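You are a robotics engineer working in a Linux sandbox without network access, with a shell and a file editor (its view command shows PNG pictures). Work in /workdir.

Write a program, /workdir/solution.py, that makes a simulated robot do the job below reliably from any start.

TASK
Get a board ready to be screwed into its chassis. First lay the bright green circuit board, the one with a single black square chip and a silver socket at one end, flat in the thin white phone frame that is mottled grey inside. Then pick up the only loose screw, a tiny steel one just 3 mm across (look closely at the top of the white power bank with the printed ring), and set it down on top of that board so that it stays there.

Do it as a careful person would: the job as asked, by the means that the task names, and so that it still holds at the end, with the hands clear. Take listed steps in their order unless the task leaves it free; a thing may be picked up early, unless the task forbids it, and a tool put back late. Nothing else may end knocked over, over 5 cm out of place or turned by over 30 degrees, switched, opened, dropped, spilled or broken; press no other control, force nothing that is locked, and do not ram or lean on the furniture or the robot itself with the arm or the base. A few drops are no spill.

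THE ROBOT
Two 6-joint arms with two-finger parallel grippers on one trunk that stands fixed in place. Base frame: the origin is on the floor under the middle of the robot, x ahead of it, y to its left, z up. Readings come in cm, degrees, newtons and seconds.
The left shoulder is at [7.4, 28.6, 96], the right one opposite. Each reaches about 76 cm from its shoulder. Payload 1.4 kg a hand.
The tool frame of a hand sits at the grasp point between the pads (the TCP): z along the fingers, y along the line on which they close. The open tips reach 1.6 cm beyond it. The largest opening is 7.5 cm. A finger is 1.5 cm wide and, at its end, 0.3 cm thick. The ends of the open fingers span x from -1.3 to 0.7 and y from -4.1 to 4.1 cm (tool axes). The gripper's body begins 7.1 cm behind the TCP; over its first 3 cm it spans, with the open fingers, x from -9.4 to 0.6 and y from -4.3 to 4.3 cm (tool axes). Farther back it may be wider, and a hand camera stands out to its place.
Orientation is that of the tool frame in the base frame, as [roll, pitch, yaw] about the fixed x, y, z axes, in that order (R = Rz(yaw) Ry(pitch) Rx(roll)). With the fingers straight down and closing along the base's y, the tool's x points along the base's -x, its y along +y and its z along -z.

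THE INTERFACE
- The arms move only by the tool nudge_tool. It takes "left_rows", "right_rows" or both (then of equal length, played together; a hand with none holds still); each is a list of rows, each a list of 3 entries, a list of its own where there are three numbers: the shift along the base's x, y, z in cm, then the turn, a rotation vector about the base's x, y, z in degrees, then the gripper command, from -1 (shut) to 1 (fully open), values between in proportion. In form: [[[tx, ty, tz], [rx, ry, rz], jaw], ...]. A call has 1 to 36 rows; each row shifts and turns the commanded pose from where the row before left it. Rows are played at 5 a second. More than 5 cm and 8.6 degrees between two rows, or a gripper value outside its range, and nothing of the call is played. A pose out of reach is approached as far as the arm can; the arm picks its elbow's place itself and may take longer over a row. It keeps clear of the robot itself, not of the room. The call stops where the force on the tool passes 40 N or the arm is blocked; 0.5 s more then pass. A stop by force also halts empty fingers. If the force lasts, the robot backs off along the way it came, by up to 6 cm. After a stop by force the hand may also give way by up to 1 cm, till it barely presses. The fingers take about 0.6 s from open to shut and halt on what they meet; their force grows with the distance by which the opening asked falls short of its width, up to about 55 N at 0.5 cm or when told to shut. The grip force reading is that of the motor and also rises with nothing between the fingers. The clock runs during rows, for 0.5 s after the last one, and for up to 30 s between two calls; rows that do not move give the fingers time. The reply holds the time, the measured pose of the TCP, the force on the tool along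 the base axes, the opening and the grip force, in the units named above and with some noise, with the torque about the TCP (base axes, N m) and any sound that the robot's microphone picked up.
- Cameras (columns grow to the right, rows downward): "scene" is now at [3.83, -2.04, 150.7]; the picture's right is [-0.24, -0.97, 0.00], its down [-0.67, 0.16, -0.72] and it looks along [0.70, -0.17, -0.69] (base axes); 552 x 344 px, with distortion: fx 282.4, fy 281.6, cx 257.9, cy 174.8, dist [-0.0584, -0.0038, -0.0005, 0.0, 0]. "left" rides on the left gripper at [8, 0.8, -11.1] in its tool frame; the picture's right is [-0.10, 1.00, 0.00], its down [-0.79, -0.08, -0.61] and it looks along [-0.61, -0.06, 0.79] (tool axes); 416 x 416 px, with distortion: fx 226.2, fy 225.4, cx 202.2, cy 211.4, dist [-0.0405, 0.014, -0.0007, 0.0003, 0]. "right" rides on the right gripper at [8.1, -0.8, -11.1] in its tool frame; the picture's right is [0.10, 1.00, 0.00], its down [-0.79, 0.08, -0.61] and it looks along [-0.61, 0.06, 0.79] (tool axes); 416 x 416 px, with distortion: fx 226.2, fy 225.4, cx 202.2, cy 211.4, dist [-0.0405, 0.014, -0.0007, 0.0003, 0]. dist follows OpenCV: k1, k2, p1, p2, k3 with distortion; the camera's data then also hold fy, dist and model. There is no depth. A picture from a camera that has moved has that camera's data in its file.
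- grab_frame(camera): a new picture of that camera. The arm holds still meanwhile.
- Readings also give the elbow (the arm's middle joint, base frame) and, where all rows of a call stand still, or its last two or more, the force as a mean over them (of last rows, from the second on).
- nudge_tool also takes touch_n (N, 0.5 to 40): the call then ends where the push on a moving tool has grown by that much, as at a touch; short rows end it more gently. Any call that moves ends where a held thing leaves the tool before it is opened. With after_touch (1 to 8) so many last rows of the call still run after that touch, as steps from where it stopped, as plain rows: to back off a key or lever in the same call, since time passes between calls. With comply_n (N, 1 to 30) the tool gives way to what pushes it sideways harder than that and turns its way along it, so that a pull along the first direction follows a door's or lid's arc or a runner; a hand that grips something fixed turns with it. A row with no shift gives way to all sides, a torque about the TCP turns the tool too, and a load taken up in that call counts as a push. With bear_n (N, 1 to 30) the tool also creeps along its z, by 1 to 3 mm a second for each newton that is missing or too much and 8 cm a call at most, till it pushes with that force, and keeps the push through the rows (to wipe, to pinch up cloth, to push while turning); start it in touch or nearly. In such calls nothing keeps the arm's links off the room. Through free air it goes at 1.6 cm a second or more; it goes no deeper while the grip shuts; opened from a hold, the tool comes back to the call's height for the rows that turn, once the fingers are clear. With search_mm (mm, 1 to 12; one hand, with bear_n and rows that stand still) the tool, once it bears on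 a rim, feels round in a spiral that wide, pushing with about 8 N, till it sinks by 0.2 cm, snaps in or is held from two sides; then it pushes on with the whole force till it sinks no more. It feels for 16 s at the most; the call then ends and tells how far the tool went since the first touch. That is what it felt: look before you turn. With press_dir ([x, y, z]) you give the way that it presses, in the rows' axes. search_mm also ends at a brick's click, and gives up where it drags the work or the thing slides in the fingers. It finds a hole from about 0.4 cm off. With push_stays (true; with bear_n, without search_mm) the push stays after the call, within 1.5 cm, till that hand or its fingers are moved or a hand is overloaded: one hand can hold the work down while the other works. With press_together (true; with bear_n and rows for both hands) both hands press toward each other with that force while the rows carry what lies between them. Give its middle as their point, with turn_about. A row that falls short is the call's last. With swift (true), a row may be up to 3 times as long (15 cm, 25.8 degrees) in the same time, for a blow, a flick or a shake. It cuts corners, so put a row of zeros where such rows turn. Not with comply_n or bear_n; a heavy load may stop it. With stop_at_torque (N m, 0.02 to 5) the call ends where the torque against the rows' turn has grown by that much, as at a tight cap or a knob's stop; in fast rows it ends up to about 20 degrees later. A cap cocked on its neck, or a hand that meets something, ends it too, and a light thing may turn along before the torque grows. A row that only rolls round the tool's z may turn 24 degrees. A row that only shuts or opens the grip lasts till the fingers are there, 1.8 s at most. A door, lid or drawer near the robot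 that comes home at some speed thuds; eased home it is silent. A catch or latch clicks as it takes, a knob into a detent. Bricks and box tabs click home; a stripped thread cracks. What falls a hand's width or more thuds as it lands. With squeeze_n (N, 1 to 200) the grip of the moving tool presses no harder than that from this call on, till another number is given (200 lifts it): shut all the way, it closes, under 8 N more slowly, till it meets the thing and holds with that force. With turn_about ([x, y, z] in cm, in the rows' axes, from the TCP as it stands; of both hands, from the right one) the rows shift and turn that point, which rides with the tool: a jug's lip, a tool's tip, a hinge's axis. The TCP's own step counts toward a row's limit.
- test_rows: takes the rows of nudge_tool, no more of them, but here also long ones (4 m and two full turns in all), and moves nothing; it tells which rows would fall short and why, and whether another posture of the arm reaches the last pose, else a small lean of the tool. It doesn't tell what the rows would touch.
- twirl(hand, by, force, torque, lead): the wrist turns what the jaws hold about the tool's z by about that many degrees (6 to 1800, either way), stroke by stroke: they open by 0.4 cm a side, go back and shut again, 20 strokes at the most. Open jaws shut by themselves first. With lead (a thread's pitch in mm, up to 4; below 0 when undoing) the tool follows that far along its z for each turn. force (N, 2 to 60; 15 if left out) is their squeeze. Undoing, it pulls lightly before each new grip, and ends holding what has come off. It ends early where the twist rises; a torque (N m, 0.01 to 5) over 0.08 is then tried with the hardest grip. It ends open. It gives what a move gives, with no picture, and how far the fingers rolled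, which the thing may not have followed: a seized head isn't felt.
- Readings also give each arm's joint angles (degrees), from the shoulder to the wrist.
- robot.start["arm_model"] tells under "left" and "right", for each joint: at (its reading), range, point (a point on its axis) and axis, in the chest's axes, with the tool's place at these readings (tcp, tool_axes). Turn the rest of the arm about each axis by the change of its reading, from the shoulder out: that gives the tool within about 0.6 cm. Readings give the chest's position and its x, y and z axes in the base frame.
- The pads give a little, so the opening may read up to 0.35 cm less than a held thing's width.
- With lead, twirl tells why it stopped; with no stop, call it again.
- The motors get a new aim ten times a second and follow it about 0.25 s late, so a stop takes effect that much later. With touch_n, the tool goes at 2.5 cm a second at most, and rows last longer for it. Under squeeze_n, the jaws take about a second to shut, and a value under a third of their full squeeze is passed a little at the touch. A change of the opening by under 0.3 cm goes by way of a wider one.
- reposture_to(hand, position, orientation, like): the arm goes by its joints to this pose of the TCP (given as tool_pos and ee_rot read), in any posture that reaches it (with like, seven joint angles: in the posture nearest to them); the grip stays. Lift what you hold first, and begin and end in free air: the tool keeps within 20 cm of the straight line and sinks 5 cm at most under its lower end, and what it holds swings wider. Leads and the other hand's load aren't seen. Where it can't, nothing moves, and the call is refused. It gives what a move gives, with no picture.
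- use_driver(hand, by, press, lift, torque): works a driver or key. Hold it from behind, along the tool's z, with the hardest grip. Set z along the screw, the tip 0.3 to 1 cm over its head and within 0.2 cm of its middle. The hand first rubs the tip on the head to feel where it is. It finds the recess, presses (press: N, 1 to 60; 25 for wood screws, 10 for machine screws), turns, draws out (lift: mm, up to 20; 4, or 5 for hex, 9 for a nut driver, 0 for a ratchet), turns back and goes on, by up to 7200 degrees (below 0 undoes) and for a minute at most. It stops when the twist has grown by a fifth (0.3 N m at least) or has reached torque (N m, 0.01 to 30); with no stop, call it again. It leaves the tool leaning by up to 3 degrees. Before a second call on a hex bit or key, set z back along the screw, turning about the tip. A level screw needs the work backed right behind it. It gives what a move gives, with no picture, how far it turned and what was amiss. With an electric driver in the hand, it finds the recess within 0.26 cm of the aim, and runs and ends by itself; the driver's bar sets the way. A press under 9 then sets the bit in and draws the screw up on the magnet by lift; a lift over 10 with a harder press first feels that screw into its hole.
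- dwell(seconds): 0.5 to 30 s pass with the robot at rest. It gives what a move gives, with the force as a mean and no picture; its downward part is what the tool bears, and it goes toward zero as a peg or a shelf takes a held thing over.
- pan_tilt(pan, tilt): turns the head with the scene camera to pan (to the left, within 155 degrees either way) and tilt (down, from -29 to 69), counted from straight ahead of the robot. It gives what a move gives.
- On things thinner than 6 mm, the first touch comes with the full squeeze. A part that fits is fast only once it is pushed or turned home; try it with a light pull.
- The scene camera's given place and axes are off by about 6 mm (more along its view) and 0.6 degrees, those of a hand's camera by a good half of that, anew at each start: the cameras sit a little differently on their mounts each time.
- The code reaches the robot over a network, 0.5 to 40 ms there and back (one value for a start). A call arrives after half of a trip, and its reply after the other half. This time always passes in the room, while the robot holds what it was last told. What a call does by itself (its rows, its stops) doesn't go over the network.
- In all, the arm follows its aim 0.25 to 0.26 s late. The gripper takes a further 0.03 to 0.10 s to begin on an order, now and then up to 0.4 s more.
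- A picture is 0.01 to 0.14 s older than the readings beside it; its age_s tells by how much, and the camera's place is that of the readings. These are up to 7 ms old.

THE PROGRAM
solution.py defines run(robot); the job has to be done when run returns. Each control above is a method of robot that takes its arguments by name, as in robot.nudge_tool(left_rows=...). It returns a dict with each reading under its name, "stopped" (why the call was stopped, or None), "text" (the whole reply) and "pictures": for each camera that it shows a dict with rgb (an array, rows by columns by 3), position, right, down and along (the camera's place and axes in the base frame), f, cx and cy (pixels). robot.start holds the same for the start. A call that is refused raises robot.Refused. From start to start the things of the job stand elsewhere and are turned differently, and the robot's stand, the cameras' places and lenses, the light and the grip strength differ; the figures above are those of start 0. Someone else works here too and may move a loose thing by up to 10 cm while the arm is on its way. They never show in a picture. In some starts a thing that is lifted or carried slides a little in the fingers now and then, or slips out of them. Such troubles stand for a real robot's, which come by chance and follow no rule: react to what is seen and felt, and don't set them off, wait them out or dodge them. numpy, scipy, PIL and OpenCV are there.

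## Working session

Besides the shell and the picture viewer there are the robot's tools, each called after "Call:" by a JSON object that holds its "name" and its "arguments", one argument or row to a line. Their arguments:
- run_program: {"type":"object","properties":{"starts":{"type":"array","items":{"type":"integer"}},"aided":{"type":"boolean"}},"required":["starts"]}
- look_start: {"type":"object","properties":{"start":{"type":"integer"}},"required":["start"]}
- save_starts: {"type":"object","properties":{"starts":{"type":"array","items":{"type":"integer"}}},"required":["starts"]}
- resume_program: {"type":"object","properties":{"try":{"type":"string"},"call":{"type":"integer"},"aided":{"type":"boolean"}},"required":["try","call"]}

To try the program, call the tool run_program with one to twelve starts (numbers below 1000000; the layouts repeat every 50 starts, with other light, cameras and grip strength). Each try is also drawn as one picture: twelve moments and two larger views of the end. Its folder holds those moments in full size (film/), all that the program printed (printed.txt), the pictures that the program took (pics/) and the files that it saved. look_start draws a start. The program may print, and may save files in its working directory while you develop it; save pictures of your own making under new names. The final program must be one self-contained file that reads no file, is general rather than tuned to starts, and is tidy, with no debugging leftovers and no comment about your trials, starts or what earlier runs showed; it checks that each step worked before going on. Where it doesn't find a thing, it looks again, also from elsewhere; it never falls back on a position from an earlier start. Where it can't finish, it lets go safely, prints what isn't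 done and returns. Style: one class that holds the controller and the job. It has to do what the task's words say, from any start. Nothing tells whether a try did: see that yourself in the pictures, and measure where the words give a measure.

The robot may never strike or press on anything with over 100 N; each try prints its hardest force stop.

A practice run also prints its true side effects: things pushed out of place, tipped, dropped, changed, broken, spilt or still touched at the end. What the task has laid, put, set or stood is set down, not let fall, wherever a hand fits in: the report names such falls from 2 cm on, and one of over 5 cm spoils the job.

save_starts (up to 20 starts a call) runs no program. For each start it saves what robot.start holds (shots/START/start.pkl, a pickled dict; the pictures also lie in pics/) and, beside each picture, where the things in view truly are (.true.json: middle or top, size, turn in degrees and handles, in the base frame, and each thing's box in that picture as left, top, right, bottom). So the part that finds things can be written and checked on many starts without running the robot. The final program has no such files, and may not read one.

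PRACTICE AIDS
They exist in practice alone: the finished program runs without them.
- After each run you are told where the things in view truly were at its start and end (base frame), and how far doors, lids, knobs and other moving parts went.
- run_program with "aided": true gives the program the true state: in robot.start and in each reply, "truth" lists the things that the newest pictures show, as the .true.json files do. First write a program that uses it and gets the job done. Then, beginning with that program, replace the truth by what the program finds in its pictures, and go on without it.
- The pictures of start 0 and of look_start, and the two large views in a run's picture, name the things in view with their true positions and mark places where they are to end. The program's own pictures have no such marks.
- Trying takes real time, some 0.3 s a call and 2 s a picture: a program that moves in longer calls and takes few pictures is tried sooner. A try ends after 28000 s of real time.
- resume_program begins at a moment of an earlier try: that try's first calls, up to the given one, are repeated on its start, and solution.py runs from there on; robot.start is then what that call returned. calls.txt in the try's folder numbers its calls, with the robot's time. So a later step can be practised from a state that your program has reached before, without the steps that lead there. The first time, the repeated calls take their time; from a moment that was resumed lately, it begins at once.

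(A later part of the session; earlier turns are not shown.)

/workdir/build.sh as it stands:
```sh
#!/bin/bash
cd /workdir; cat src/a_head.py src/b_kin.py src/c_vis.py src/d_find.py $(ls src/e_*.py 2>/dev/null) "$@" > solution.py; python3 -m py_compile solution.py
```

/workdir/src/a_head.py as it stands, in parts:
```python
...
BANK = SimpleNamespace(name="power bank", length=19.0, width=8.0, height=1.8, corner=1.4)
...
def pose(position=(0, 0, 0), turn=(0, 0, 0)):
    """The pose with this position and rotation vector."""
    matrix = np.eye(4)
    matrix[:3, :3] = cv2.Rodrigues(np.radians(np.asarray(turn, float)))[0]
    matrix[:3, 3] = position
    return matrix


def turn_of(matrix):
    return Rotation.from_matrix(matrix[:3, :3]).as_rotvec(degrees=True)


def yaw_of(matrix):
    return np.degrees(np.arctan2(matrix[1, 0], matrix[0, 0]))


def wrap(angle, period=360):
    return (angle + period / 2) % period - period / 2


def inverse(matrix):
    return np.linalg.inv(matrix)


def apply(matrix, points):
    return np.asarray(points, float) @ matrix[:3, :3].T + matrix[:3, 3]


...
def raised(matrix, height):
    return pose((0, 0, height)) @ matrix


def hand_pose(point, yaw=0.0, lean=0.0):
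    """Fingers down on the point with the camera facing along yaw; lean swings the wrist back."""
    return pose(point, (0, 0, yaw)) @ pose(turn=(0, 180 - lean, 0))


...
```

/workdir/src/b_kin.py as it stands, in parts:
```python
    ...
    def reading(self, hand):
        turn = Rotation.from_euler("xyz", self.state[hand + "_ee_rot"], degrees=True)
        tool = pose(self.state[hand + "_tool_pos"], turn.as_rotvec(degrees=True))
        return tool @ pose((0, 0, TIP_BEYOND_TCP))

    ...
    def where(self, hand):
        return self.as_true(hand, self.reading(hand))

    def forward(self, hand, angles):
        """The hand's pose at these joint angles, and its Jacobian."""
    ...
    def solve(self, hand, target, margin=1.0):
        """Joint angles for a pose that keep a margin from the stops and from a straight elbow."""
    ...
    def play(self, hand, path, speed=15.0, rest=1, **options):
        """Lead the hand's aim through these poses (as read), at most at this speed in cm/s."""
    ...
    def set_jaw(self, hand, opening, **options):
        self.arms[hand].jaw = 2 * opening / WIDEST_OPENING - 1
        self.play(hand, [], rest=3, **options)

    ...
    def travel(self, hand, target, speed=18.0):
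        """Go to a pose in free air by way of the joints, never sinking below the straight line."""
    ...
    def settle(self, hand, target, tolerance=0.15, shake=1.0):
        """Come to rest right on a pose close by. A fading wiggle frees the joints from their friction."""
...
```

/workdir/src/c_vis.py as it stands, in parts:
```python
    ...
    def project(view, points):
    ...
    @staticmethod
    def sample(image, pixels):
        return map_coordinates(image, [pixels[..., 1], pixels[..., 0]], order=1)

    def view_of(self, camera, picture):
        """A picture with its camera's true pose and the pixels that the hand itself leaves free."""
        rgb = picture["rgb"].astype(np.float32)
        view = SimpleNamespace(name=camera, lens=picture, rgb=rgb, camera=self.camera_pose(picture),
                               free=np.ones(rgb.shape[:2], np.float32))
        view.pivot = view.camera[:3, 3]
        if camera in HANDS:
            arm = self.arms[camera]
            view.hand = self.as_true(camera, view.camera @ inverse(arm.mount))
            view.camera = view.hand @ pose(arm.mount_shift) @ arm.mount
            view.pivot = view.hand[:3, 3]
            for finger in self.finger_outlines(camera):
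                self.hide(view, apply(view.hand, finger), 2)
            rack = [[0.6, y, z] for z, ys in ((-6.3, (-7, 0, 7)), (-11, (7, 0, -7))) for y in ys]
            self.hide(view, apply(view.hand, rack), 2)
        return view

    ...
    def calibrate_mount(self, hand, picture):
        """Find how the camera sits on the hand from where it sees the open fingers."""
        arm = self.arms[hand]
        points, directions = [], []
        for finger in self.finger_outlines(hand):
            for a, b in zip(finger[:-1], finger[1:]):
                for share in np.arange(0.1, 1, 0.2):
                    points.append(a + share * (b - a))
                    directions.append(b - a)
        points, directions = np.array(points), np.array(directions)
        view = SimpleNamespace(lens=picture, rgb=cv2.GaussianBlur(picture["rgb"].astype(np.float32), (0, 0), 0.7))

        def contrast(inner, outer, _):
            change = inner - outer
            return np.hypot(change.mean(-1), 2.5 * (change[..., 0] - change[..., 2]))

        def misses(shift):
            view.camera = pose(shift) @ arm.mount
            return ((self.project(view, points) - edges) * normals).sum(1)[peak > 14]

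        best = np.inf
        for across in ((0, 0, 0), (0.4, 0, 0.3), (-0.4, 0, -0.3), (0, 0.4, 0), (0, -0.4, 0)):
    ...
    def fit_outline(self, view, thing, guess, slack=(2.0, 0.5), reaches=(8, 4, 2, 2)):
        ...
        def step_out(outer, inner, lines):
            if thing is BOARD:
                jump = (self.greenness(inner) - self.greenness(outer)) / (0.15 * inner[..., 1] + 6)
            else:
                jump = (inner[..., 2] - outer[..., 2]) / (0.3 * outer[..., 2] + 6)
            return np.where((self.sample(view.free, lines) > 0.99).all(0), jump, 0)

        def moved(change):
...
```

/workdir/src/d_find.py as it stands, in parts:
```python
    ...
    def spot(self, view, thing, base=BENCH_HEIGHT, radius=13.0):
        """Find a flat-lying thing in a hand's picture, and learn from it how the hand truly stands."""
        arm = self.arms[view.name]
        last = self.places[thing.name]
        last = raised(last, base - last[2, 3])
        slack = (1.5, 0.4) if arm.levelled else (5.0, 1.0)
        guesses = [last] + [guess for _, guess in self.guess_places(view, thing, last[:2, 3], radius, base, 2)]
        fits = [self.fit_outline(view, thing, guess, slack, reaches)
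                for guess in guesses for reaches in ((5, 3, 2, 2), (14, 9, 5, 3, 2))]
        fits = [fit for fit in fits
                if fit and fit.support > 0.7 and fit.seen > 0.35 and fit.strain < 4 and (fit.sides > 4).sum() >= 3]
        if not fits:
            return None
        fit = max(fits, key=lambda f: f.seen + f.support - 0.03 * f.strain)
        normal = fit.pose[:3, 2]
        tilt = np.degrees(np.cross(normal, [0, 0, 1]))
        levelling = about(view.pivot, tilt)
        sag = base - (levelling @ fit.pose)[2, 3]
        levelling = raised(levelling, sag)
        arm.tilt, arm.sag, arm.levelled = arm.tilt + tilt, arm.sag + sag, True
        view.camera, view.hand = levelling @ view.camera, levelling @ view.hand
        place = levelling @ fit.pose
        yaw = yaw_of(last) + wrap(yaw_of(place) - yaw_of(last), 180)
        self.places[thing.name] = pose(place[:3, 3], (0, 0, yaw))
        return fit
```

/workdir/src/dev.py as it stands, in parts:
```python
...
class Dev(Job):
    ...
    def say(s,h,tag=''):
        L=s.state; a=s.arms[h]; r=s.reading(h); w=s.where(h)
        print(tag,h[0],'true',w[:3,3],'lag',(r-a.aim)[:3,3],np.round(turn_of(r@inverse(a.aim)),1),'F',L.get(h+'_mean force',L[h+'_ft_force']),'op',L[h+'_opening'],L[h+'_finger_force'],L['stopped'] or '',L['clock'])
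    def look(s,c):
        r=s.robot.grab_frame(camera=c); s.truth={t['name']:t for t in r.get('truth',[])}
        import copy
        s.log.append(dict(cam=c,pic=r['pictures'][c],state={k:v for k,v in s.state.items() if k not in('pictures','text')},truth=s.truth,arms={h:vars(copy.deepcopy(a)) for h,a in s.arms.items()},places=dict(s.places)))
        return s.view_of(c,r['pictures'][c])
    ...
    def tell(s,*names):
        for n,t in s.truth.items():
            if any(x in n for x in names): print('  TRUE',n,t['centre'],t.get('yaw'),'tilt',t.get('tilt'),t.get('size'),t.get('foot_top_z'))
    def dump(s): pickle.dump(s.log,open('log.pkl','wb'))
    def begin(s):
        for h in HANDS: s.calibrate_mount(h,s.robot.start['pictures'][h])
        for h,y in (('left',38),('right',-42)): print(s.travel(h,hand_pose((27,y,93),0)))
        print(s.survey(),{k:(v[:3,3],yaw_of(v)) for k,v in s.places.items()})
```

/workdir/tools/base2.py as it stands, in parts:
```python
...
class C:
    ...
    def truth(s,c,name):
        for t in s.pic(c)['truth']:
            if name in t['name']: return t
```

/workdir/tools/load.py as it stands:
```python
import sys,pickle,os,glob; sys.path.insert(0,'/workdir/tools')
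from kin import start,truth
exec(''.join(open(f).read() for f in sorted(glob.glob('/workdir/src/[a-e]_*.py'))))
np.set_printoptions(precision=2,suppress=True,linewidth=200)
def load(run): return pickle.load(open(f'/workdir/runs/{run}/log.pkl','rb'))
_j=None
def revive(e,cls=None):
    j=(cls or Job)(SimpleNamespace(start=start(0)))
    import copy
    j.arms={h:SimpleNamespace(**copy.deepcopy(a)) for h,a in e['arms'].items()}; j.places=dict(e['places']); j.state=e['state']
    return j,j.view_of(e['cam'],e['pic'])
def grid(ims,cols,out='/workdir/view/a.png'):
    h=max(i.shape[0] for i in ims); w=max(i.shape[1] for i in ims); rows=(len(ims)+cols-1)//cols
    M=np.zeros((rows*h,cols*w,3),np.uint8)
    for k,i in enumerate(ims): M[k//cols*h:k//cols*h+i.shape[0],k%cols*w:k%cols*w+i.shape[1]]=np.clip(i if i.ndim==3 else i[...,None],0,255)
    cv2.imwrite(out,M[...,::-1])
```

View /workdir/view/a.png

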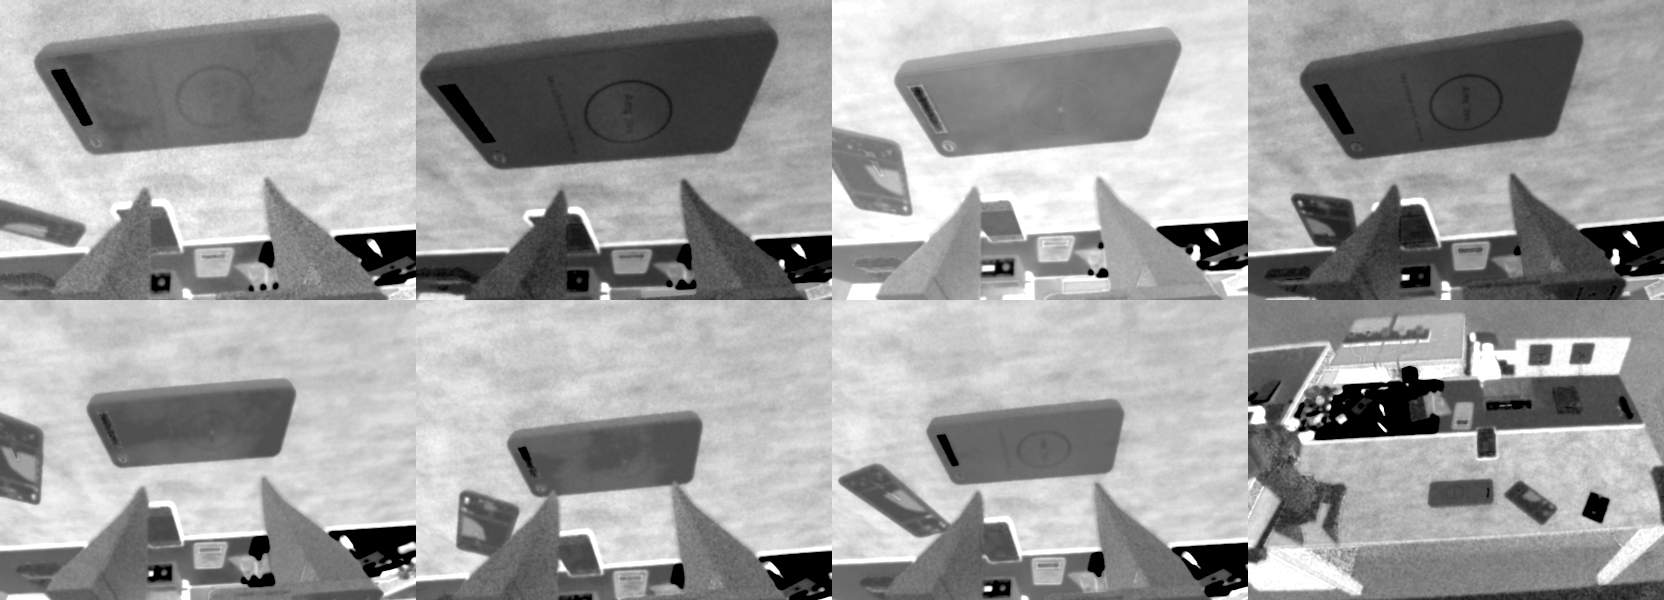

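```bash
cd /workdir; python3 - <<'E'
s=open('src/c_vis.py').read()
s=s.replace('''        view.pivot = view.camera[:3, 3]
''','''        view.pivot = view.camera[:3, 3]
        smooth = cv2.GaussianBlur(rgb, (0, 0), 0.8)
        view.brown = cv2.dilate((smooth[..., 0] - smooth[..., 2]) / (smooth[..., 0] + 15), np.ones((3, 3)))
''')
s=s.replace('''        points, directions = np.array(points), np.array(directions)

        def step_out(outer, inner, lines):''','''        points, directions = np.array(points), np.array(directions)
        inside = self.project(view, apply(guess, 0.6 * points + [0, 0, thing.height]))
        tint = np.percentile(self.sample(view.brown, inside, "nearest"), 35)

        def step_out(outer, inner, lines):''')
s=s.replace('''                jump = (inner[..., 2] - outer[..., 2]) / (0.3 * outer[..., 2] + 6)
''','''                jump = (inner[..., 2] - outer[..., 2]) / (0.3 * outer[..., 2] + 6)
                jump = jump * (self.sample(view.brown, lines[0]).max(1, keepdims=True) > tint + 0.1)
''') if 0 else s.replace('''                jump = (inner[..., 2] - outer[..., 2]) / (0.3 * outer[..., 2] + 6)
''','''                jump = (inner[..., 2] - outer[..., 2]) / (0.3 * outer[..., 2] + 6)
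                jump = jump * (self.sample(view.brown, 1.5 * lines[0] - 0.5 * lines[1]) > tint + 0.09)
''')
s=s.replace('''    def sample(image, pixels):
        return map_coordinates(image, [pixels[..., 1], pixels[..., 0]], order=1)''','''    def sample(image, pixels, mode="constant"):
        return map_coordinates(image, [pixels[..., 1], pixels[..., 0]], order=1, mode=mode)''')
open('src/c_vis.py','w').write(s)
s=open('src/d_find.py').read()
s=s.replace("for reaches in ((5, 3, 2, 2), (14, 9, 5, 3, 2))]","for reaches in ((5, 3, 2, 2), (24, 14, 8, 5, 3, 2))]")
open('src/d_find.py','w').write(s)
E
cat > /tmp/s.py <<'E'
exec(open('/workdir/tools/load.py').read())
import time
for run in ('008_start0','008_start3','008_start8','008_start9','007_start1','007_start2','007_start5'):
    L=load(run); arms=None
    for i in range(1,len(L)):
        j,v=revive(L[i]); a=j.arms['left']; a.levelled=False; t=time.time(); f=j.spot(v,BANK); p=j.places['power bank']
        lean=np.degrees(np.arccos(-v.hand[2,2]))
        print(run,i,'lean %2.0f yaw %4.0f'%(lean,wrap(yaw_of(v.hand)+180)),*( (p[:2,3],'%.1f'%yaw_of(p),a.tilt[:2],'%.2f'%a.sag,'su %.2f seen %.2f'%(f.support,f.seen),f.sides,'%.1fs'%(time.time()-t)) if f else ('NONE',)))
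E
python3 /tmp/s.py
```

```text
008_start0 1 lean 18 yaw   -0 [53.12  9.31] 88.8 [0.84 1.89] -0.37 su 1.00 seen 1.00 [24 24 24 24] 0.3s
008_start0 2 lean 18 yaw   -0 [53.12  9.31] 88.8 [0.82 1.83] -0.38 su 1.00 seen 1.00 [24 24 24 24] 0.3s
008_start0 3 lean 24 yaw   -0 [53.16  9.52] 89.5 [0.43 2.04] -0.60 su 0.97 seen 0.69 [ 8 10 24 24] 0.3s
008_start0 4 lean 32 yaw  -58 [53.2   9.29] 89.0 [1.  3.4] -0.70 su 1.00 seen 0.55 [20  9 24  0] 0.3s
008_start0 5 lean 39 yaw  -58 [53.18  9.15] 89.1 [0.84 3.44] -0.72 su 0.98 seen 0.56 [21  9 24  0] 0.4s
008_start0 6 lean 40 yaw  -72 [53.14  9.42] 88.8 [0.98 3.08] -0.54 su 0.97 seen 0.81 [15 23 23 17] 0.3s
008_start0 7 lean 38 yaw  -20 [53.17  9.23] 89.2 [0.81 2.8 ] -0.93 su 1.00 seen 0.92 [20 24 20 24] 0.2s
008_start0 8 lean 40 yaw   19 [53.04  9.21] 89.5 [0.64 2.38] -0.65 su 1.00 seen 0.69 [19  0 23 24] 0.3s
008_start0 9 lean 19 yaw   -0 [53.29  9.45] 89.2 [0.85 1.75] -0.38 su 1.00 seen 1.00 [24 24 24 24] 0.3s
008_start3 1 lean 23 yaw    0 [48.16 15.18] 90.5 [-0.85 -3.67] 0.41 su 1.00 seen 1.00 [24 24 24 24] 0.3s
008_start3 2 lean 20 yaw    0 [48.18 15.33] 90.8 [-0.87 -3.64] 0.40 su 0.99 seen 0.99 [23 24 24 24] 0.2s
008_start3 3 lean 27 yaw    0 [48.04 15.27] 91.0 [-0.92 -2.82] 0.52 su 1.00 seen 0.64 [ 0 15 24 22] 0.3s
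008_start3 4 lean 34 yaw  -59 [47.94 15.06] 90.6 [-0.82 -2.95] 0.49 su 0.93 seen 0.55 [20  9 24  0] 0.3s
008_start3 5 lean 41 yaw  -59 [48.02 14.94] 90.7 [-0.62 -3.08] 0.61 su 0.83 seen 0.50 [19  5 24  0] 0.3s
008_start3 6 lean 42 yaw  -75 [47.95 14.82] 90.4 [-0.5  -3.32] 0.52 su 0.87 seen 0.60 [19 15 24  0] 0.3s
008_start3 7 lean 41 yaw  -20 [48.24 14.96] 90.6 [-0.47 -3.27] 0.81 su 1.00 seen 0.90 [17 24 24 21] 0.3s
008_start3 8 lean 41 yaw   20 [48.34 15.21] 90.9 [-0.97 -2.53] 0.68 su 1.00 seen 0.69 [18  0 24 24] 0.3s
008_start3 9 lean 21 yaw    0 [48.2  15.32] 90.8 [-0.87 -3.72] 0.37 su 0.99 seen 0.96 [20 24 24 24] 0.2s
008_start8 1 lean 18 yaw   -1 [47.97  9.21] 90.3 [2.46 1.51] -0.35 su 0.99 seen 0.84 [ 9 24 24 24] 0.3s
008_start8 2 lean 23 yaw    1 [48.14  9.47] 90.2 [2.94 1.22] -0.51 su 1.00 seen 1.00 [24 24 24 24] 0.2s
008_start8 3 lean 27 yaw    0 NONE
008_start8 4 lean 43 yaw  -69 [48.3  9.7] 89.9 [  2.26 -12.59] -0.45 su 0.81 seen 0.44 [13  5 24  0] 0.3s
008_start8 5 lean 42 yaw  -61 NONE
008_start8 6 lean 41 yaw  -81 [48.29  9.4 ] 82.7 [ 6.35 -6.66] -0.35 su 0.73 seen 0.65 [ 2 13 23 24] 0.4s
008_start8 7 lean 41 yaw  -20 [49.73  7.81] 90.5 [2.73 1.64] -0.91 su 0.99 seen 0.89 [20 21 20 24] 0.3s
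008_start8 8 lean 40 yaw   19 [49.65  7.86] 92.2 [2.76 2.04] -0.54 su 1.00 seen 0.66 [17  0 23 23] 0.3s
008_start8 9 lean 19 yaw    0 [49.8   8.11] 92.5 [2.98 1.26] -0.37 su 1.00 seen 1.00 [24 24 24 24] 0.2s
008_start9 1 lean 20 yaw   -0 [48.27 19.71] 91.5 [ 0.66 -0.81] 0.09 su 1.00 seen 1.00 [24 24 24 24] 0.3s
008_start9 2 lean 20 yaw   -0 [48.23 19.71] 91.4 [ 0.76 -0.76] 0.14 su 0.99 seen 0.99 [23 24 24 24] 0.2s
008_start9 3 lean 27 yaw    1 [48.13 19.7 ] 92.2 [ 0.27 -0.21] 0.06 su 1.00 seen 0.71 [ 2 19 24 23] 0.2s
008_start9 4 lean 35 yaw  -59 [47.81 19.65] 91.2 [ 0.37 -0.42] 0.02 su 1.00 seen 0.58 [20 12 24  0] 0.3s
008_start9 5 lean 41 yaw  -60 [47.86 19.6 ] 91.2 [ 0.51 -0.68] -0.02 su 0.98 seen 0.57 [19 12 24  0] 0.3s
008_start9 6 lean 42 yaw  -75 [47.83 19.68] 90.9 [ 0.09 -1.36] 0.14 su 0.97 seen 0.67 [19 21 24  0] 0.2s
008_start9 7 lean 41 yaw  -20 [48.14 19.59] 91.2 [ 1.3  -0.41] -0.06 su 0.99 seen 0.89 [19 24 22 20] 0.3s
008_start9 8 lean 40 yaw   19 [48.29 19.6 ] 91.6 [0.94 0.49] -0.08 su 1.00 seen 0.74 [21  4 22 24] 0.3s
008_start9 9 lean 21 yaw    0 [48.27 19.9 ] 91.6 [ 0.9  -0.77] 0.12 su 1.00 seen 1.00 [24 24 24 24] 0.3s
007_start1 1 lean 12 yaw   -0 [43.36 19.5 ] 89.8 [1.33 2.71] -0.40 su 1.00 seen 0.93 [24 24 17 24] 0.3s
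007_start1 2 lean 27 yaw   -0 NONE
007_start1 3 lean 27 yaw    1 [43.01 19.48] 90.3 [1.17 4.01] -0.92 su 1.00 seen 0.48 [ 0 13 24  9] 0.2s
007_start1 4 lean 26 yaw    0 NONE
007_start1 5 lean  1 yaw  -19 [43.  19.5] 89.8 [1.13 3.97] 0.00 su 1.00 seen 0.93 [24 24 17 24] 0.2s
007_start1 6 lean  1 yaw  -20 [43.03 19.45] 89.8 [1.13 3.85] 0.01 su 1.00 seen 0.90 [24 24 14 24] 0.3s
007_start2 1 lean 19 yaw   -0 [53.11 15.18] 87.9 [ 0.74 -4.54] 0.36 su 1.00 seen 1.00 [24 24 24 24] 0.3s
007_start2 2 lean 27 yaw   -0 NONE
007_start2 3 lean 25 yaw    0 [52.94 15.69] 87.9 [ 0.65 -3.04] 0.47 su 1.00 seen 0.65 [ 0 18 24 20] 0.2s
007_start2 4 lean 25 yaw   -0 [52.89 15.63] 87.6 [ 1.07 -2.02] 0.71 su 0.98 seen 0.55 [ 5  0 24 24] 0.2s
007_start2 5 lean  8 yaw  -20 [52.84 15.28] 87.9 [ 2.17 -3.11] 0.22 su 1.00 seen 0.91 [24 24 15 24] 0.2s
007_start2 6 lean  8 yaw  -20 [52.86 15.17] 88.1 [ 1.94 -3.69] 0.13 su 1.00 seen 0.81 [24 16 14 24] 0.3s
007_start5 1 lean 15 yaw   -0 [48.39 14.77] 90.0 [-0.68 -0.5 ] -0.09 su 1.00 seen 1.00 [24 24 24 24] 0.2s
007_start5 2 lean 27 yaw   -0 NONE
007_start5 3 lean 26 yaw    0 [48.04 14.72] 90.5 [-0.65  1.13] -0.26 su 0.98 seen 0.49 [ 0 16 24  7] 0.2s
007_start5 4 lean 26 yaw    0 NONE
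007_start5 5 lean  1 yaw  -19 [47.87 14.75] 89.5 [-0.37  0.88] 0.07 su 1.00 seen 0.92 [24 24 16 24] 0.3s
007_start5 6 lean  1 yaw  -19 [47.9  14.67] 89.5 [-0.47  0.9 ] 0.07 su 1.00 seen 0.90 [24 24 14 24] 0.3s
```

```bash
cd /workdir; cat > /tmp/reg.py <<'E'
exec(open('/workdir/tools/load.py').read())
CELL=0.04
def gauss(a,s): return cv2.GaussianBlur(a.astype(np.float32),(0,0),s/CELL)
class J(Job):
    def plan_of(self, view, place, points):
        px=self.project(view,apply(place,points))
        known=self.sample(view.free,px)>0.99
        px=px.astype(np.float32)
        rgb=cv2.remap(view.rgb,px[...,0],px[...,1],cv2.INTER_CUBIC,borderMode=cv2.BORDER_REPLICATE)
        return SimpleNamespace(rgb=rgb,shade=np.log(np.clip(rgb.mean(-1),0,None)+40),known=known,eye=apply(inverse(place),view.camera[:3,3]))
    @staticmethod
    def marks(plan,known,fine,coarse):
        m=lambda s: gauss(plan.shade*known,s)/(gauss(known,s)+1e-6)
        return (m(fine)-m(coarse))*known
    def align(self,view,place,points,ref):
        for blur in (0.4,0.4,0.4,0.2,0.2,0.2,0.1,0.1,0.1,0.07,0.07,0.07):
            plan=self.plan_of(view,place,points); known=plan.known&ref.known
            a,b=self.marks(plan,known,blur,3*blur),self.marks(ref,known,blur,3*blur)
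            use=cv2.erode(known.astype(np.uint8),np.ones((5,5)))>0
            gy,gx=np.gradient((a+b)/2,CELL); ray=points-plan.eye
            g=np.stack([gx,gy,-(gx*ray[...,0]+gy*ray[...,1])/ray[...,2]],-1)[use]
            A=np.c_[np.cross(points[use],g),g,-b[use]]; r=(b-a)[use]
            w=1/(1+(r/(2*r.std()))**2)
            damp=np.diag([30,30,3,0,0,.3,0])*(g**2).sum()*1e-3
            d=np.linalg.solve(A.T@(A*w[:,None])+damp,A.T@(w*r))
            place=place@pose(d[3:6],np.degrees(d[:3]))
        return place,np.corrcoef(a[use],b[use])[0,1]
u,w=np.meshgrid(np.arange(-9.1,9.1,CELL),np.arange(-3.6,3.6,CELL)); PTS=np.stack([u,w,0*u],-1)
E
cat > /tmp/s.py <<'E'
exec(open('/tmp/reg.py').read())
import time
ims=[]
for run,r,vs in (('008_start0',3,(4,5,9)),('008_start3',2,(3,4,5)),('008_start8',2,(7,8,9)),('008_start9',2,(3,4,5))):
    L=load(run); j,v=revive(L[r],J); j.arms['left'].levelled=False; j.spot(v,BANK); P=raised(j.places['power bank'],1.8); ref=j.plan_of(v,P,PTS)
    ims.append(ref.rgb)
    row=[ref.rgb*0]
    for i in vs:
        j,v=revive(L[i],J); j.arms['left'].levelled=False; j.spot(v,BANK); P=raised(j.places['power bank'],1.8); t=time.time()
        Q,cc=j.align(v,P,PTS,ref); print(run,i,(Q-P)[:3,3],turn_of(Q@inverse(P)),'%.2f %.1fs'%(cc,time.time()-t))
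        p=j.plan_of(v,Q,PTS); k=p.known&ref.known; a,b=j.marks(p,k,.07,.5),j.marks(ref,k,.07,.5)
        ims.append(p.rgb*k[...,None]); row.append(128+1000*(a-b))
    ims+=row
grid([cv2.resize(i,None,fx=.9,fy=.9,interpolation=cv2.INTER_AREA) for i in ims],4)
E
python3 /tmp/s.py
```

```text
008_start0 4 [ 0.07  0.01 -0.  ] [-0.11  0.43  0.09] 0.73 0.3s
008_start0 5 [0.05 0.21 0.02] [-0.15  0.23  0.03] 0.67 0.3s
008_start0 9 [-0.02 -0.04  0.01] [0.74 0.72 0.55] 0.96 0.3s
008_start3 3 [ 0.1   0.01 -0.01] [-0.36  0.25 -0.21] 0.98 0.3s
008_start3 4 [ 0.08  0.04 -0.  ] [-0.38  0.42 -0.04] 0.73 0.3s
008_start3 5 [0.07 0.13 0.02] [-0.26  0.12 -0.07] 0.60 0.3s
008_start8 7 [-0.05  0.01  0.02] [-0.05 -0.01 -0.15] 0.60 0.3s
008_start8 8 [-0.1  -0.03  0.07] [-0.1   0.22 -0.07] 0.94 0.3s
008_start8 9 [ 0.01 -0.01 -0.01] [0.1  0.4  0.03] 0.99 0.3s
008_start9 3 [ 0.07  0.08 -0.02] [-0.8  -0.02 -0.68] 0.98 0.3s
008_start9 4 [ 0.1   0.07 -0.01] [-0.47  0.54 -0.05] 0.81 0.3s
008_start9 5 [0.09 0.14 0.01] [-0.36  0.26 -0.13] 0.74 0.3s
```

View /workdir/view/a.png

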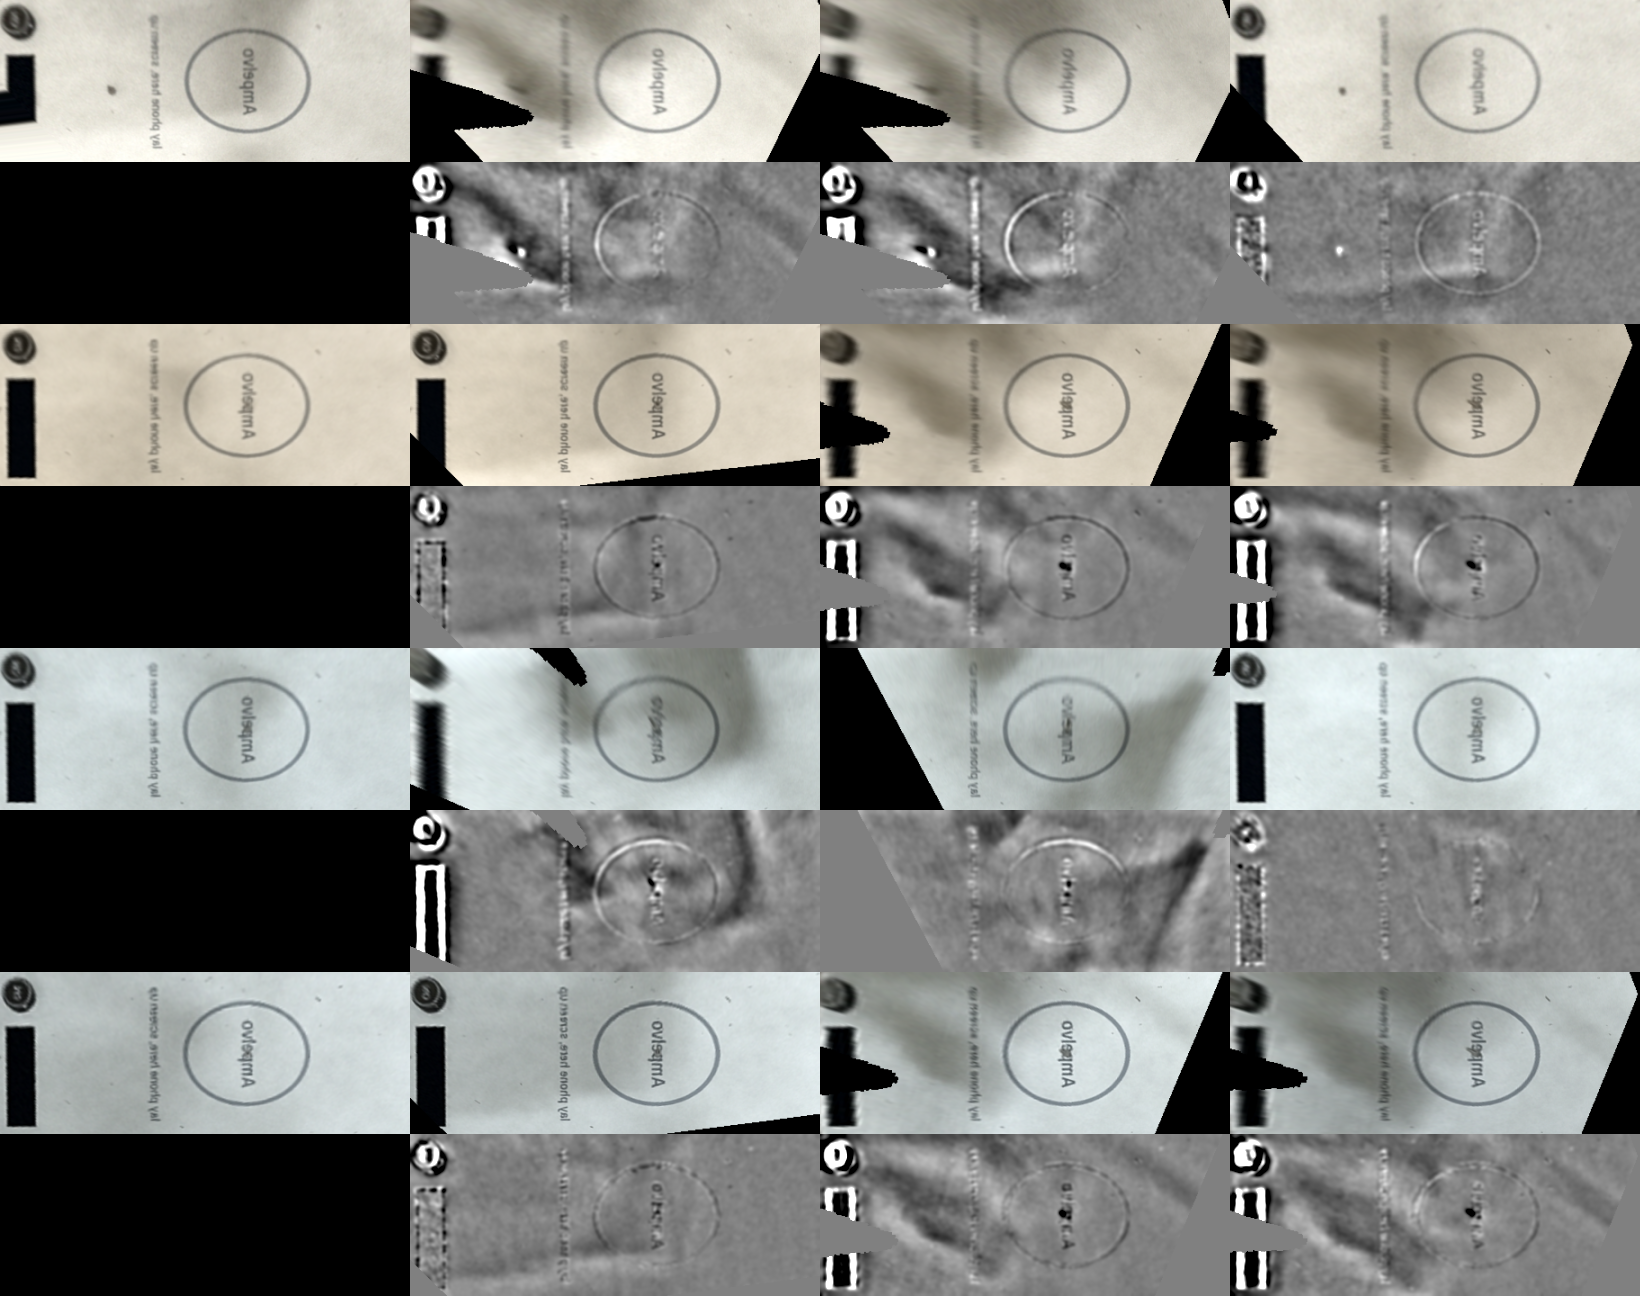

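```bash
cd /workdir; cat > /tmp/x.py <<'E'
def run(robot):
    j=Dev(robot); h='left'
    try: exp(j,h)
    finally: j.dump()
BAND=np.array([0.3,1.0,0.3,0.3,0.3,0.3])
def creep(j,h,target):
    a=j.arms[h]; goal=j.solve(h,target)
    cmd=j.solve(h,a.aim); way=np.zeros(6)
    for k in range(6):
        here=j.reading(h); q=j.solve(h,here); e=goal-q
        print('  ',k,'pos',(target-here)[:3,3],'e',e,'cmd-q',cmd-q)
        move=np.abs(e)>0.04
        turn=move&(np.sign(e)!=way)
        cmd=np.where(turn,goal+np.sign(e)*BAND*0.6,cmd+e*move); way=np.where(move,np.sign(e),way)
        j.play(h,[j.forward(h,cmd)[0]],rest=1)
def exp(j,h):
    for p,l in (((48,15,84),0),((58,0,84),30)):
        T=hand_pose(p,-20,l); j.travel(h,raised(T,2)); j.play(h,[T])
        creep(j,h,T); creep(j,h,pose((0.2,0,0))@T); creep(j,h,pose((0,0.2,0))@T)
    a=j.arms[h]; cmd=j.solve(h,a.aim)
    for i in range(4):
        print('joint',i); out=[]
        for d in (1.5,0.3,0.1,0.1,0.1,-0.3,-0.3,-0.3,-0.3,-0.3,-0.3,-0.3,-0.3,-0.1,-0.1):
            cmd[i]+=d; j.play(h,[j.forward(h,cmd)[0]]); out.append((cmd-j.solve(h,j.reading(h)))[i])
        print(np.array(out))
E
./build.sh src/dev.py /tmp/x.py
```

```text
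(no output)
```

Call:
{"name": "run_program", "arguments": {
  "starts": [5],
  "aided": true
}}

```text
start 5: the program ran to its end; ended at 96 s after 100 calls; force stops 0; side effects: none; picture: runs/009_start5/film.png
truly, at the start (base frame, cm): charging board middle [49.2, -19.9, 76.3], turned 150.0 degrees; white phone frame middle [56.6, -4.7, 76.3], turned -165.0 degrees; wireless power bank middle [47.9, 15.0, 76.9], turned 0.0 degrees; power bank button middle [50.4, 6.9, 77.9], slid to -0.0 (shut 0.0, open 0.2); red opened phone middle [68.5, 7.0, 76.4], turned -90.0 degrees
truly, at the end (base frame, cm): charging board middle [49.2, -19.9, 76.3], turned 150.0 degrees; white phone frame middle [56.6, -4.7, 76.3], turned -165.0 degrees; power bank button middle [50.4, 6.9, 77.9], slid to -0.0 (shut 0.0, open 0.2); red opened phone middle [68.5, 7.0, 76.4], turned -90.0 degrees; wireless power bank middle [47.9, 15.0, 76.9], turned 0.0 degrees; hot plate power button middle [84.3, 4.8, 79.1], slid to -0.0 (shut 0.0, open 0.2); hot plate dial middle [83.5, -7.8, 78.8], turned to -50.0 degrees (shut -50.0, open 50.0); gold back cover middle [83.0, 15.5, 76.3], turned -4.0 degrees; screen hot plate middle [90.0, -2.0, 79.6], turned -90.0 degrees; battery charger middle [87.5, -25.0, 77.4], turned -90.0 degrees; charger lid middle [88.6, -24.9, 79.3], turned to -0.0 degrees (shut 0.0, open 105.0); beige rag middle [89.9, 27.3, 77.0], its own corners [[81.3, 30.9, 76.3], [84.9, 19.7, 76.2], [97.4, 24.5, 76.6], [95.2, 34.7, 76.8]], 73% lying open; alcohol spray bottle middle [101.0, 5.5, 87.2], turned -90.0 degrees; dark grey phone middle [87.0, 33.4, 76.9], turned 13.0 degrees; alcohol spray bottle trigger middle [101.0, 8.5, 94.0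], turned to -0.0 degrees (shut 0.0, open 20.0)
truly, parts that move: power bank button slides from 0 (shut) to 2 (open) mm: -0 at the start, -0 to -0 on the way, -0 at the end; hot plate power button slides from 0 (shut) to 2 (open) mm: -0 at the start, -0 to -0 on the way, -0 at the end; hot plate dial turns from -50 (shut) to 50 (open) degrees: -50 at the start, -50 to -50 on the way, -50 at the end; charger lid turns from 0 (shut) to 105 (open) degrees: -0 at the start, -0 to -0 on the way, -0 at the end; alcohol spray bottle trigger turns from 0 (shut) to 20 (open) degrees: -0 at the start, -0 to -0 on the way, -0 at the end
 0.06  0.03  0.   -0.04] cmd-q [-0.12  0.82  0.24 -0.15  0.18 -0.33]
   0 pos [ 0.35 -0.24  1.2 ] e [ 0.09 -1.8   1.42 -1.39  0.28  0.35] cmd-q [ 0.09 -1.8   1.42 -1.39  0.28  0.35]
   1 pos [ 0.13 -0.09  0.53] e [ 0.06 -0.64  0.29 -0.33  0.19  0.08] cmd-q [ 0.24 -1.24  0.47 -0.51  0.37  0.26]
   2 pos [-0.05 -0.02 -0.2 ] e [-0.02  0.42 -0.48  0.32 -0.21 -0.08] cmd-q [ 0.22 -0.81 -0.01 -0.19  0.17  0.18]
   3 pos [-0.02  0.02 -0.26] e [ 0.01  0.33 -0.14  0.02  0.07  0.03] cmd-q [ 0.25  0.93 -0.32  0.2  -0.11 -0.15]
   4 pos [ 0.11 -0.09  0.18] e [-0.02  0.3  -0.92  0.39 -0.13  0.05] cmd-q [ 0.22  1.24 -1.24  0.57  0.05 -0.13]
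   5 pos [-0.09  0.08  0.06] e [-0.05 -0.75  1.34 -0.6  -0.07  0.04] cmd-q [ 0.19  0.49  0.1  -0.03 -0.25  0.22]
   0 pos [ 0.25 -0.2   0.34] e [ 0.09  1.02 -2.64  1.23  0.16 -0.04] cmd-q [ 0.02 -0.63 -0.4   0.06 -0.04  0.28]
   1 pos [ 0.15 -0.07  0.11] e [-0.    0.56 -1.27  0.52  0.08  0.07] cmd-q [ 0.18  1.16 -1.45  0.7   0.26 -0.11]
   2 pos [-0.08  0.23 -0.2 ] e [-0.17 -0.76  1.87 -0.92 -0.12 -0.13] cmd-q [ 0.01  0.4   0.41 -0.22  0.14  0.05]
   3 pos [ 0.15 -0.17  0.68] e [ 0.11 -0.25 -0.8   0.36  0.12 -0.06] cmd-q [-0.07 -0.85 -0.62  0.18 -0.06 -0.24]
   4 pos [ 0.17 -0.01  0.32] e [-0.05  0.25 -1.11  0.57  0.07  0.01] cmd-q [ 0.13 -0.6  -1.29  0.75  0.25 -0.23]
   5 pos [ 0.08 -0.18  0.29] e [ 0.1   0.3  -1.14  0.53  0.    0.06] cmd-q [-0.08  0.9  -2.43  1.28  0.25 -0.18]
   0 pos [-0.55  0.5  -1.2 ] e [-0.16 -1.84  5.89 -2.84 -0.08 -0.02] cmd-q [ 0.09  0.68  0.29 -0.01  0.21  0.22]
   1 pos [ 0.26 -0.21  0.74] e [ 0.09 -0.12 -1.14  0.37  0.14 -0.09] cmd-q [-0.09 -0.72 -0.96  0.19 -0.04  0.15]
   2 pos [ 0.17 -0.04  0.31] e [-0.04  0.08 -0.74  0.26  0.04  0.1 ] cmd-q [ 0.14 -0.64 -0.92  0.44  0.22 -0.08]
   3 pos [-0.12 -0.07  0.  ] e [ 0.08 -0.17  0.29 -0.04 -0.13 -0.01] cmd-q [-0.1   0.43 -0.62  0.4   0.1   0.17]
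   4 pos [0.16 0.09 0.14] e [-0.09  0.24 -0.73  0.32  0.19 -0.09] cmd-q [ 0.09 -0.36 -0.55  0.14  0.01  0.09]
   5 pos [ 0.05 -0.13  0.33] e [ 0.07  0.23 -1.14  0.7  -0.03  0.04] cmd-q [-0.11  0.83 -1.32  0.88  0.15 -0.14]
joint 0
[ 0.07  0.3   0.36  0.28  0.39  0.17 -0.09 -0.22 -0.1  -0.21 -0.28 -0.24 -0.21 -0.2  -0.23]
joint 1
[ 0.82  0.39  0.58  0.7   0.63 -0.15 -0.15 -0.55 -0.53 -0.9  -0.5  -0.74 -0.73 -0.73 -0.76]
joint 2
[ 0.51 -0.58 -0.45 -0.48 -0.29 -0.79  0.56  0.29  0.02 -0.01  0.63  0.64  0.26  0.49  0.86]
joint 3
[ 0.49 -0.44 -0.03  0.07  0.17 -0.18  0.17 -0.08 -0.65 -0.48 -0.7  -0.87  0.78  0.56 -0.35]
```

```bash
cd /workdir; head -18 runs/009_start5/printed.txt; sed -n 60,64p runs/009_start5/calls.txt | cut -c1-300
```

```text
   0 pos [-0.1   0.03 -0.53] e [ 0.04  1.33 -1.1   0.77 -0.   -0.36] cmd-q [ 0.04  1.33 -1.1   0.77 -0.   -0.36]
   1 pos [ 0.24 -0.    0.15] e [-0.11  0.47 -1.25  0.58 -0.1  -0.31] cmd-q [ 0.07  1.07 -1.43  0.76 -0.1  -0.49]
   2 pos [-0.15 -0.04 -0.1 ] e [ 0.05 -0.29  0.79 -0.4  -0.1   0.25] cmd-q [-0.13  0.78 -0.64  0.37 -0.28 -0.24]
   3 pos [-0.04  0.08 -0.06] e [-0.01 -0.06  0.27 -0.11  0.2   0.19] cmd-q [ 0.17 -0.66  0.45 -0.29 -0.08  0.37]
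   4 pos [0.04 0.04 0.2 ] e [-0.02 -0.1  -0.28  0.28  0.1  -0.12] cmd-q [ 0.16 -0.76  0.17 -0.    0.28  0.25]
   5 pos [ 0.11 -0.03  0.1 ] e [-0.03  0.23 -0.68  0.35 -0.    0.17] cmd-q [ 0.15 -0.53 -0.86  0.53  0.28 -0.01]
   0 pos [ 0.19  0.03 -0.25] e [-0.13  0.81 -0.93  0.22  0.    0.07] cmd-q [ 0.13  0.72 -0.5   0.14  0.28  0.33]
   1 pos [ 0.09 -0.11 -0.06] e [ 0.02  0.29 -0.42  0.03 -0.2  -0.18] cmd-q [-0.16  0.89 -0.6   0.21  0.08  0.  ]
   2 pos [-0.08  0.01  0.1 ] e [-0.   -0.46  0.62 -0.26 -0.1  -0.1 ] cmd-q [-0.18  0.43  0.02 -0.08 -0.28 -0.28]
   3 pos [-0.09  0.06  0.09] e [ 0.01 -0.4   0.55 -0.15  0.1  -0.09] cmd-q [-0.17 -1.    0.73 -0.33 -0.18 -0.37]
   4 pos [-0.   -0.05  0.19] e [ 0.04 -0.47  0.4  -0.23 -0.    0.24] cmd-q [-0.14 -1.47  1.13 -0.56  0.18 -0.13]
   5 pos [ 0.09 -0.1   0.08] e [ 0.09  0.08 -0.36  0.08 -0.   -0.01] cmd-q [-0.09 -1.4   0.77 -0.47  0.18  0.17]
   0 pos [0.   0.15 0.16] e [-0.13 -0.85  1.16 -0.71  0.1  -0.13] cmd-q [ 0.19  0.67 -0.74  0.27  0.28  0.19]
   1 pos [0.06 0.02 0.37] e [-0.04 -0.38 -0.18  0.26 -0.   -0.04] cmd-q [-0.22 -0.98  0.    0.08  0.18 -0.22]
   2 pos [-0.06  0.05 -0.18] e [-0.07 -0.08  0.57 -0.39 -0.1  -0.07] cmd-q [-0.29 -1.06  0.39 -0.21  0.08 -0.29]
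   3 pos [-0.15 -0.03 -0.09] e [ 0.1   0.18 -0.07  0.29  0.   -0.  ] cmd-q [-0.19 -0.88  0.11  0.11 -0.18 -0.29]
   4 pos [ 0.03  0.15 -0.16] e [-0.11  0.11  0.17 -0.19  0.2  -0.01] cmd-q [ 0.07  0.71 -0.01 -0.01  0.02 -0.29]
   5 pos [-0.08 -0.02 -0.1 ] e [ 0.06  0.11  0.06  0.03  0.   -0.04] cmd-q [-0.12  0.82  0.24 -0.15  0.18 -0.33]
60 58.7 s nudge_tool
61 59.6 s nudge_tool
62 60.6 s nudge_tool
63 61.5 s nudge_tool
64 62.4 s nudge_tool
```

```bash
cd /workdir; cat > /tmp/common.py <<'E'
CELL=0.04
def gauss(a,s): return cv2.GaussianBlur(a.astype(np.float32),(0,0),s/CELL)
u,w=np.meshgrid(np.arange(-9.1,9.1,CELL),np.arange(-3.6,3.6,CELL)); PTS=np.stack([u,w,0*u],-1)
class J(Dev):
E
sed -n '/    def plan_of/,/return place,np.corr/p' /tmp/reg.py >> /tmp/common.py; cat >> /tmp/common.py <<'E'
    def track(j,h,ref,rel):
        v=j.look(h); j.spot(v,BANK); Q,cc=j.align(v,raised(j.places['power bank'],1.8),PTS,ref)
        if 'tiny loose screw' in j.truth:
            c=np.array(j.truth['tiny loose screw']['centre'])-j.bank; rel[:]=[c[1],-c[0],0]
        S=apply(Q,rel); return v,S,cc
    def land(j,h,T):
        j.settle(h,raised(T,0.5)); a=j.arms[h]
        j.play(h,[raised(a.aim,-1.5)],speed=1.5); j.say(h,'pressed')
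        j.play(h,[j.reading(h)]); j.say(h,'relaxed')
    def pick(j,h,ref,rel,yaw,lean,xs):
        def G(S):
            T=hand_pose(S,yaw,lean); low=min(apply(T,[[.6,0,0],[-.46,0,0]])[:,2])-S[2]
            d=apply(T,[xs,0,0])-S
            return pose([-d[0],-d[1],-low])@T
        j.set_jaw(h,2.0)
        S=apply(raised(j.places['power bank'],1.8),rel)
        if not j.travel(h,raised(G(S),3.5)): print('unreachable')
        for z in (1.5,):
            v,S,cc=j.track(h,ref,rel); print('S',S,cc); j.travel(h,raised(G(S),z))
        v,S,cc=j.track(h,ref,rel); T=G(S)
        for k in range(4):
            j.land(h,T); v,S,cc=j.track(h,ref,rel)
            low=min(apply(v.hand,[[.6,0,0],[-.46,0,0]])[:,2]); eye=v.camera[:3,3]
            S2=eye+(S-eye)*(low-eye[2])/(S[2]-eye[2]); loc=apply(inverse(v.hand),S2)
            print('gap by vision %.2f'%(low-S[2]),'screw in tool',apply(inverse(v.hand),S),loc,'cc %.2f'%cc,'rel',rel)
            err=(v.hand[:3,:3]@(loc-[xs,0,loc[2]]))*[1,1,0]
            if abs(loc[0]-xs)<0.15 and abs(loc[1])<0.3: break
            T=pose(err)@pose(v.hand[:3,3]-T[:3,3])@T
            j.play(h,[raised(j.arms[h].aim,1.2)])
        j.set_jaw(h,0.9); j.say(h,'0.9'); j.look(h)
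        j.set_jaw(h,0,squeeze_n=SQ); j.say(h,'shut'); j.look(h); j.tell('loose screw')
        j.play(h,[raised(j.arms[h].aim,2.5)],speed=4); j.say(h,'lifted'); j.look(h); j.tell('loose screw')
    def put(j,h,p,yaw,lean):
        T=hand_pose(p,yaw,lean); T=raised(T,p[2]-min(apply(T,[[.6,0,0],[-.46,0,0]])[:,2]))
        print(j.travel(h,raised(T,2.5),8)); j.say(h,'over'); j.look(h); j.tell('loose screw')
        j.land(h,T); j.look(h); j.tell('loose screw')
        j.set_jaw(h,1.2); j.say(h,'opened'); j.look(h); j.tell('loose screw')
        j.play(h,[raised(j.arms[h].aim,2.5)],speed=4); j.look(h); j.tell('loose screw')
    def overview(j,h='left'):
        b=j.places['power bank'][:3,3]
        for k in range(2):
            j.travel(h,hand_pose(b+[1.5,0,8.5],0,20)); v=j.look(h); j.spot(v,BANK); b=j.places['power bank'][:3,3]
        j.bank=np.array(j.truth['wireless power bank']['centre'])
        return j.plan_of(v,raised(j.places['power bank'],1.8),PTS)
E
cat > /tmp/x.py <<'E'
SQ=8
def run(robot):
    j=J(robot); h='left'
    try: exp(j,h)
    finally: j.dump()
def exp(j,h):
    j.begin(); ref=j.overview(); rel=np.array([1.9,0,0])
    j.pick(h,ref,rel,-20,0,0.2)
    b=j.places['power bank'][:3,3]
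    j.put(h,b+[0,6.5,1.8],-10,30)
E
./build.sh src/dev.py /tmp/common.py /tmp/x.py
```

```text
(no output)
```

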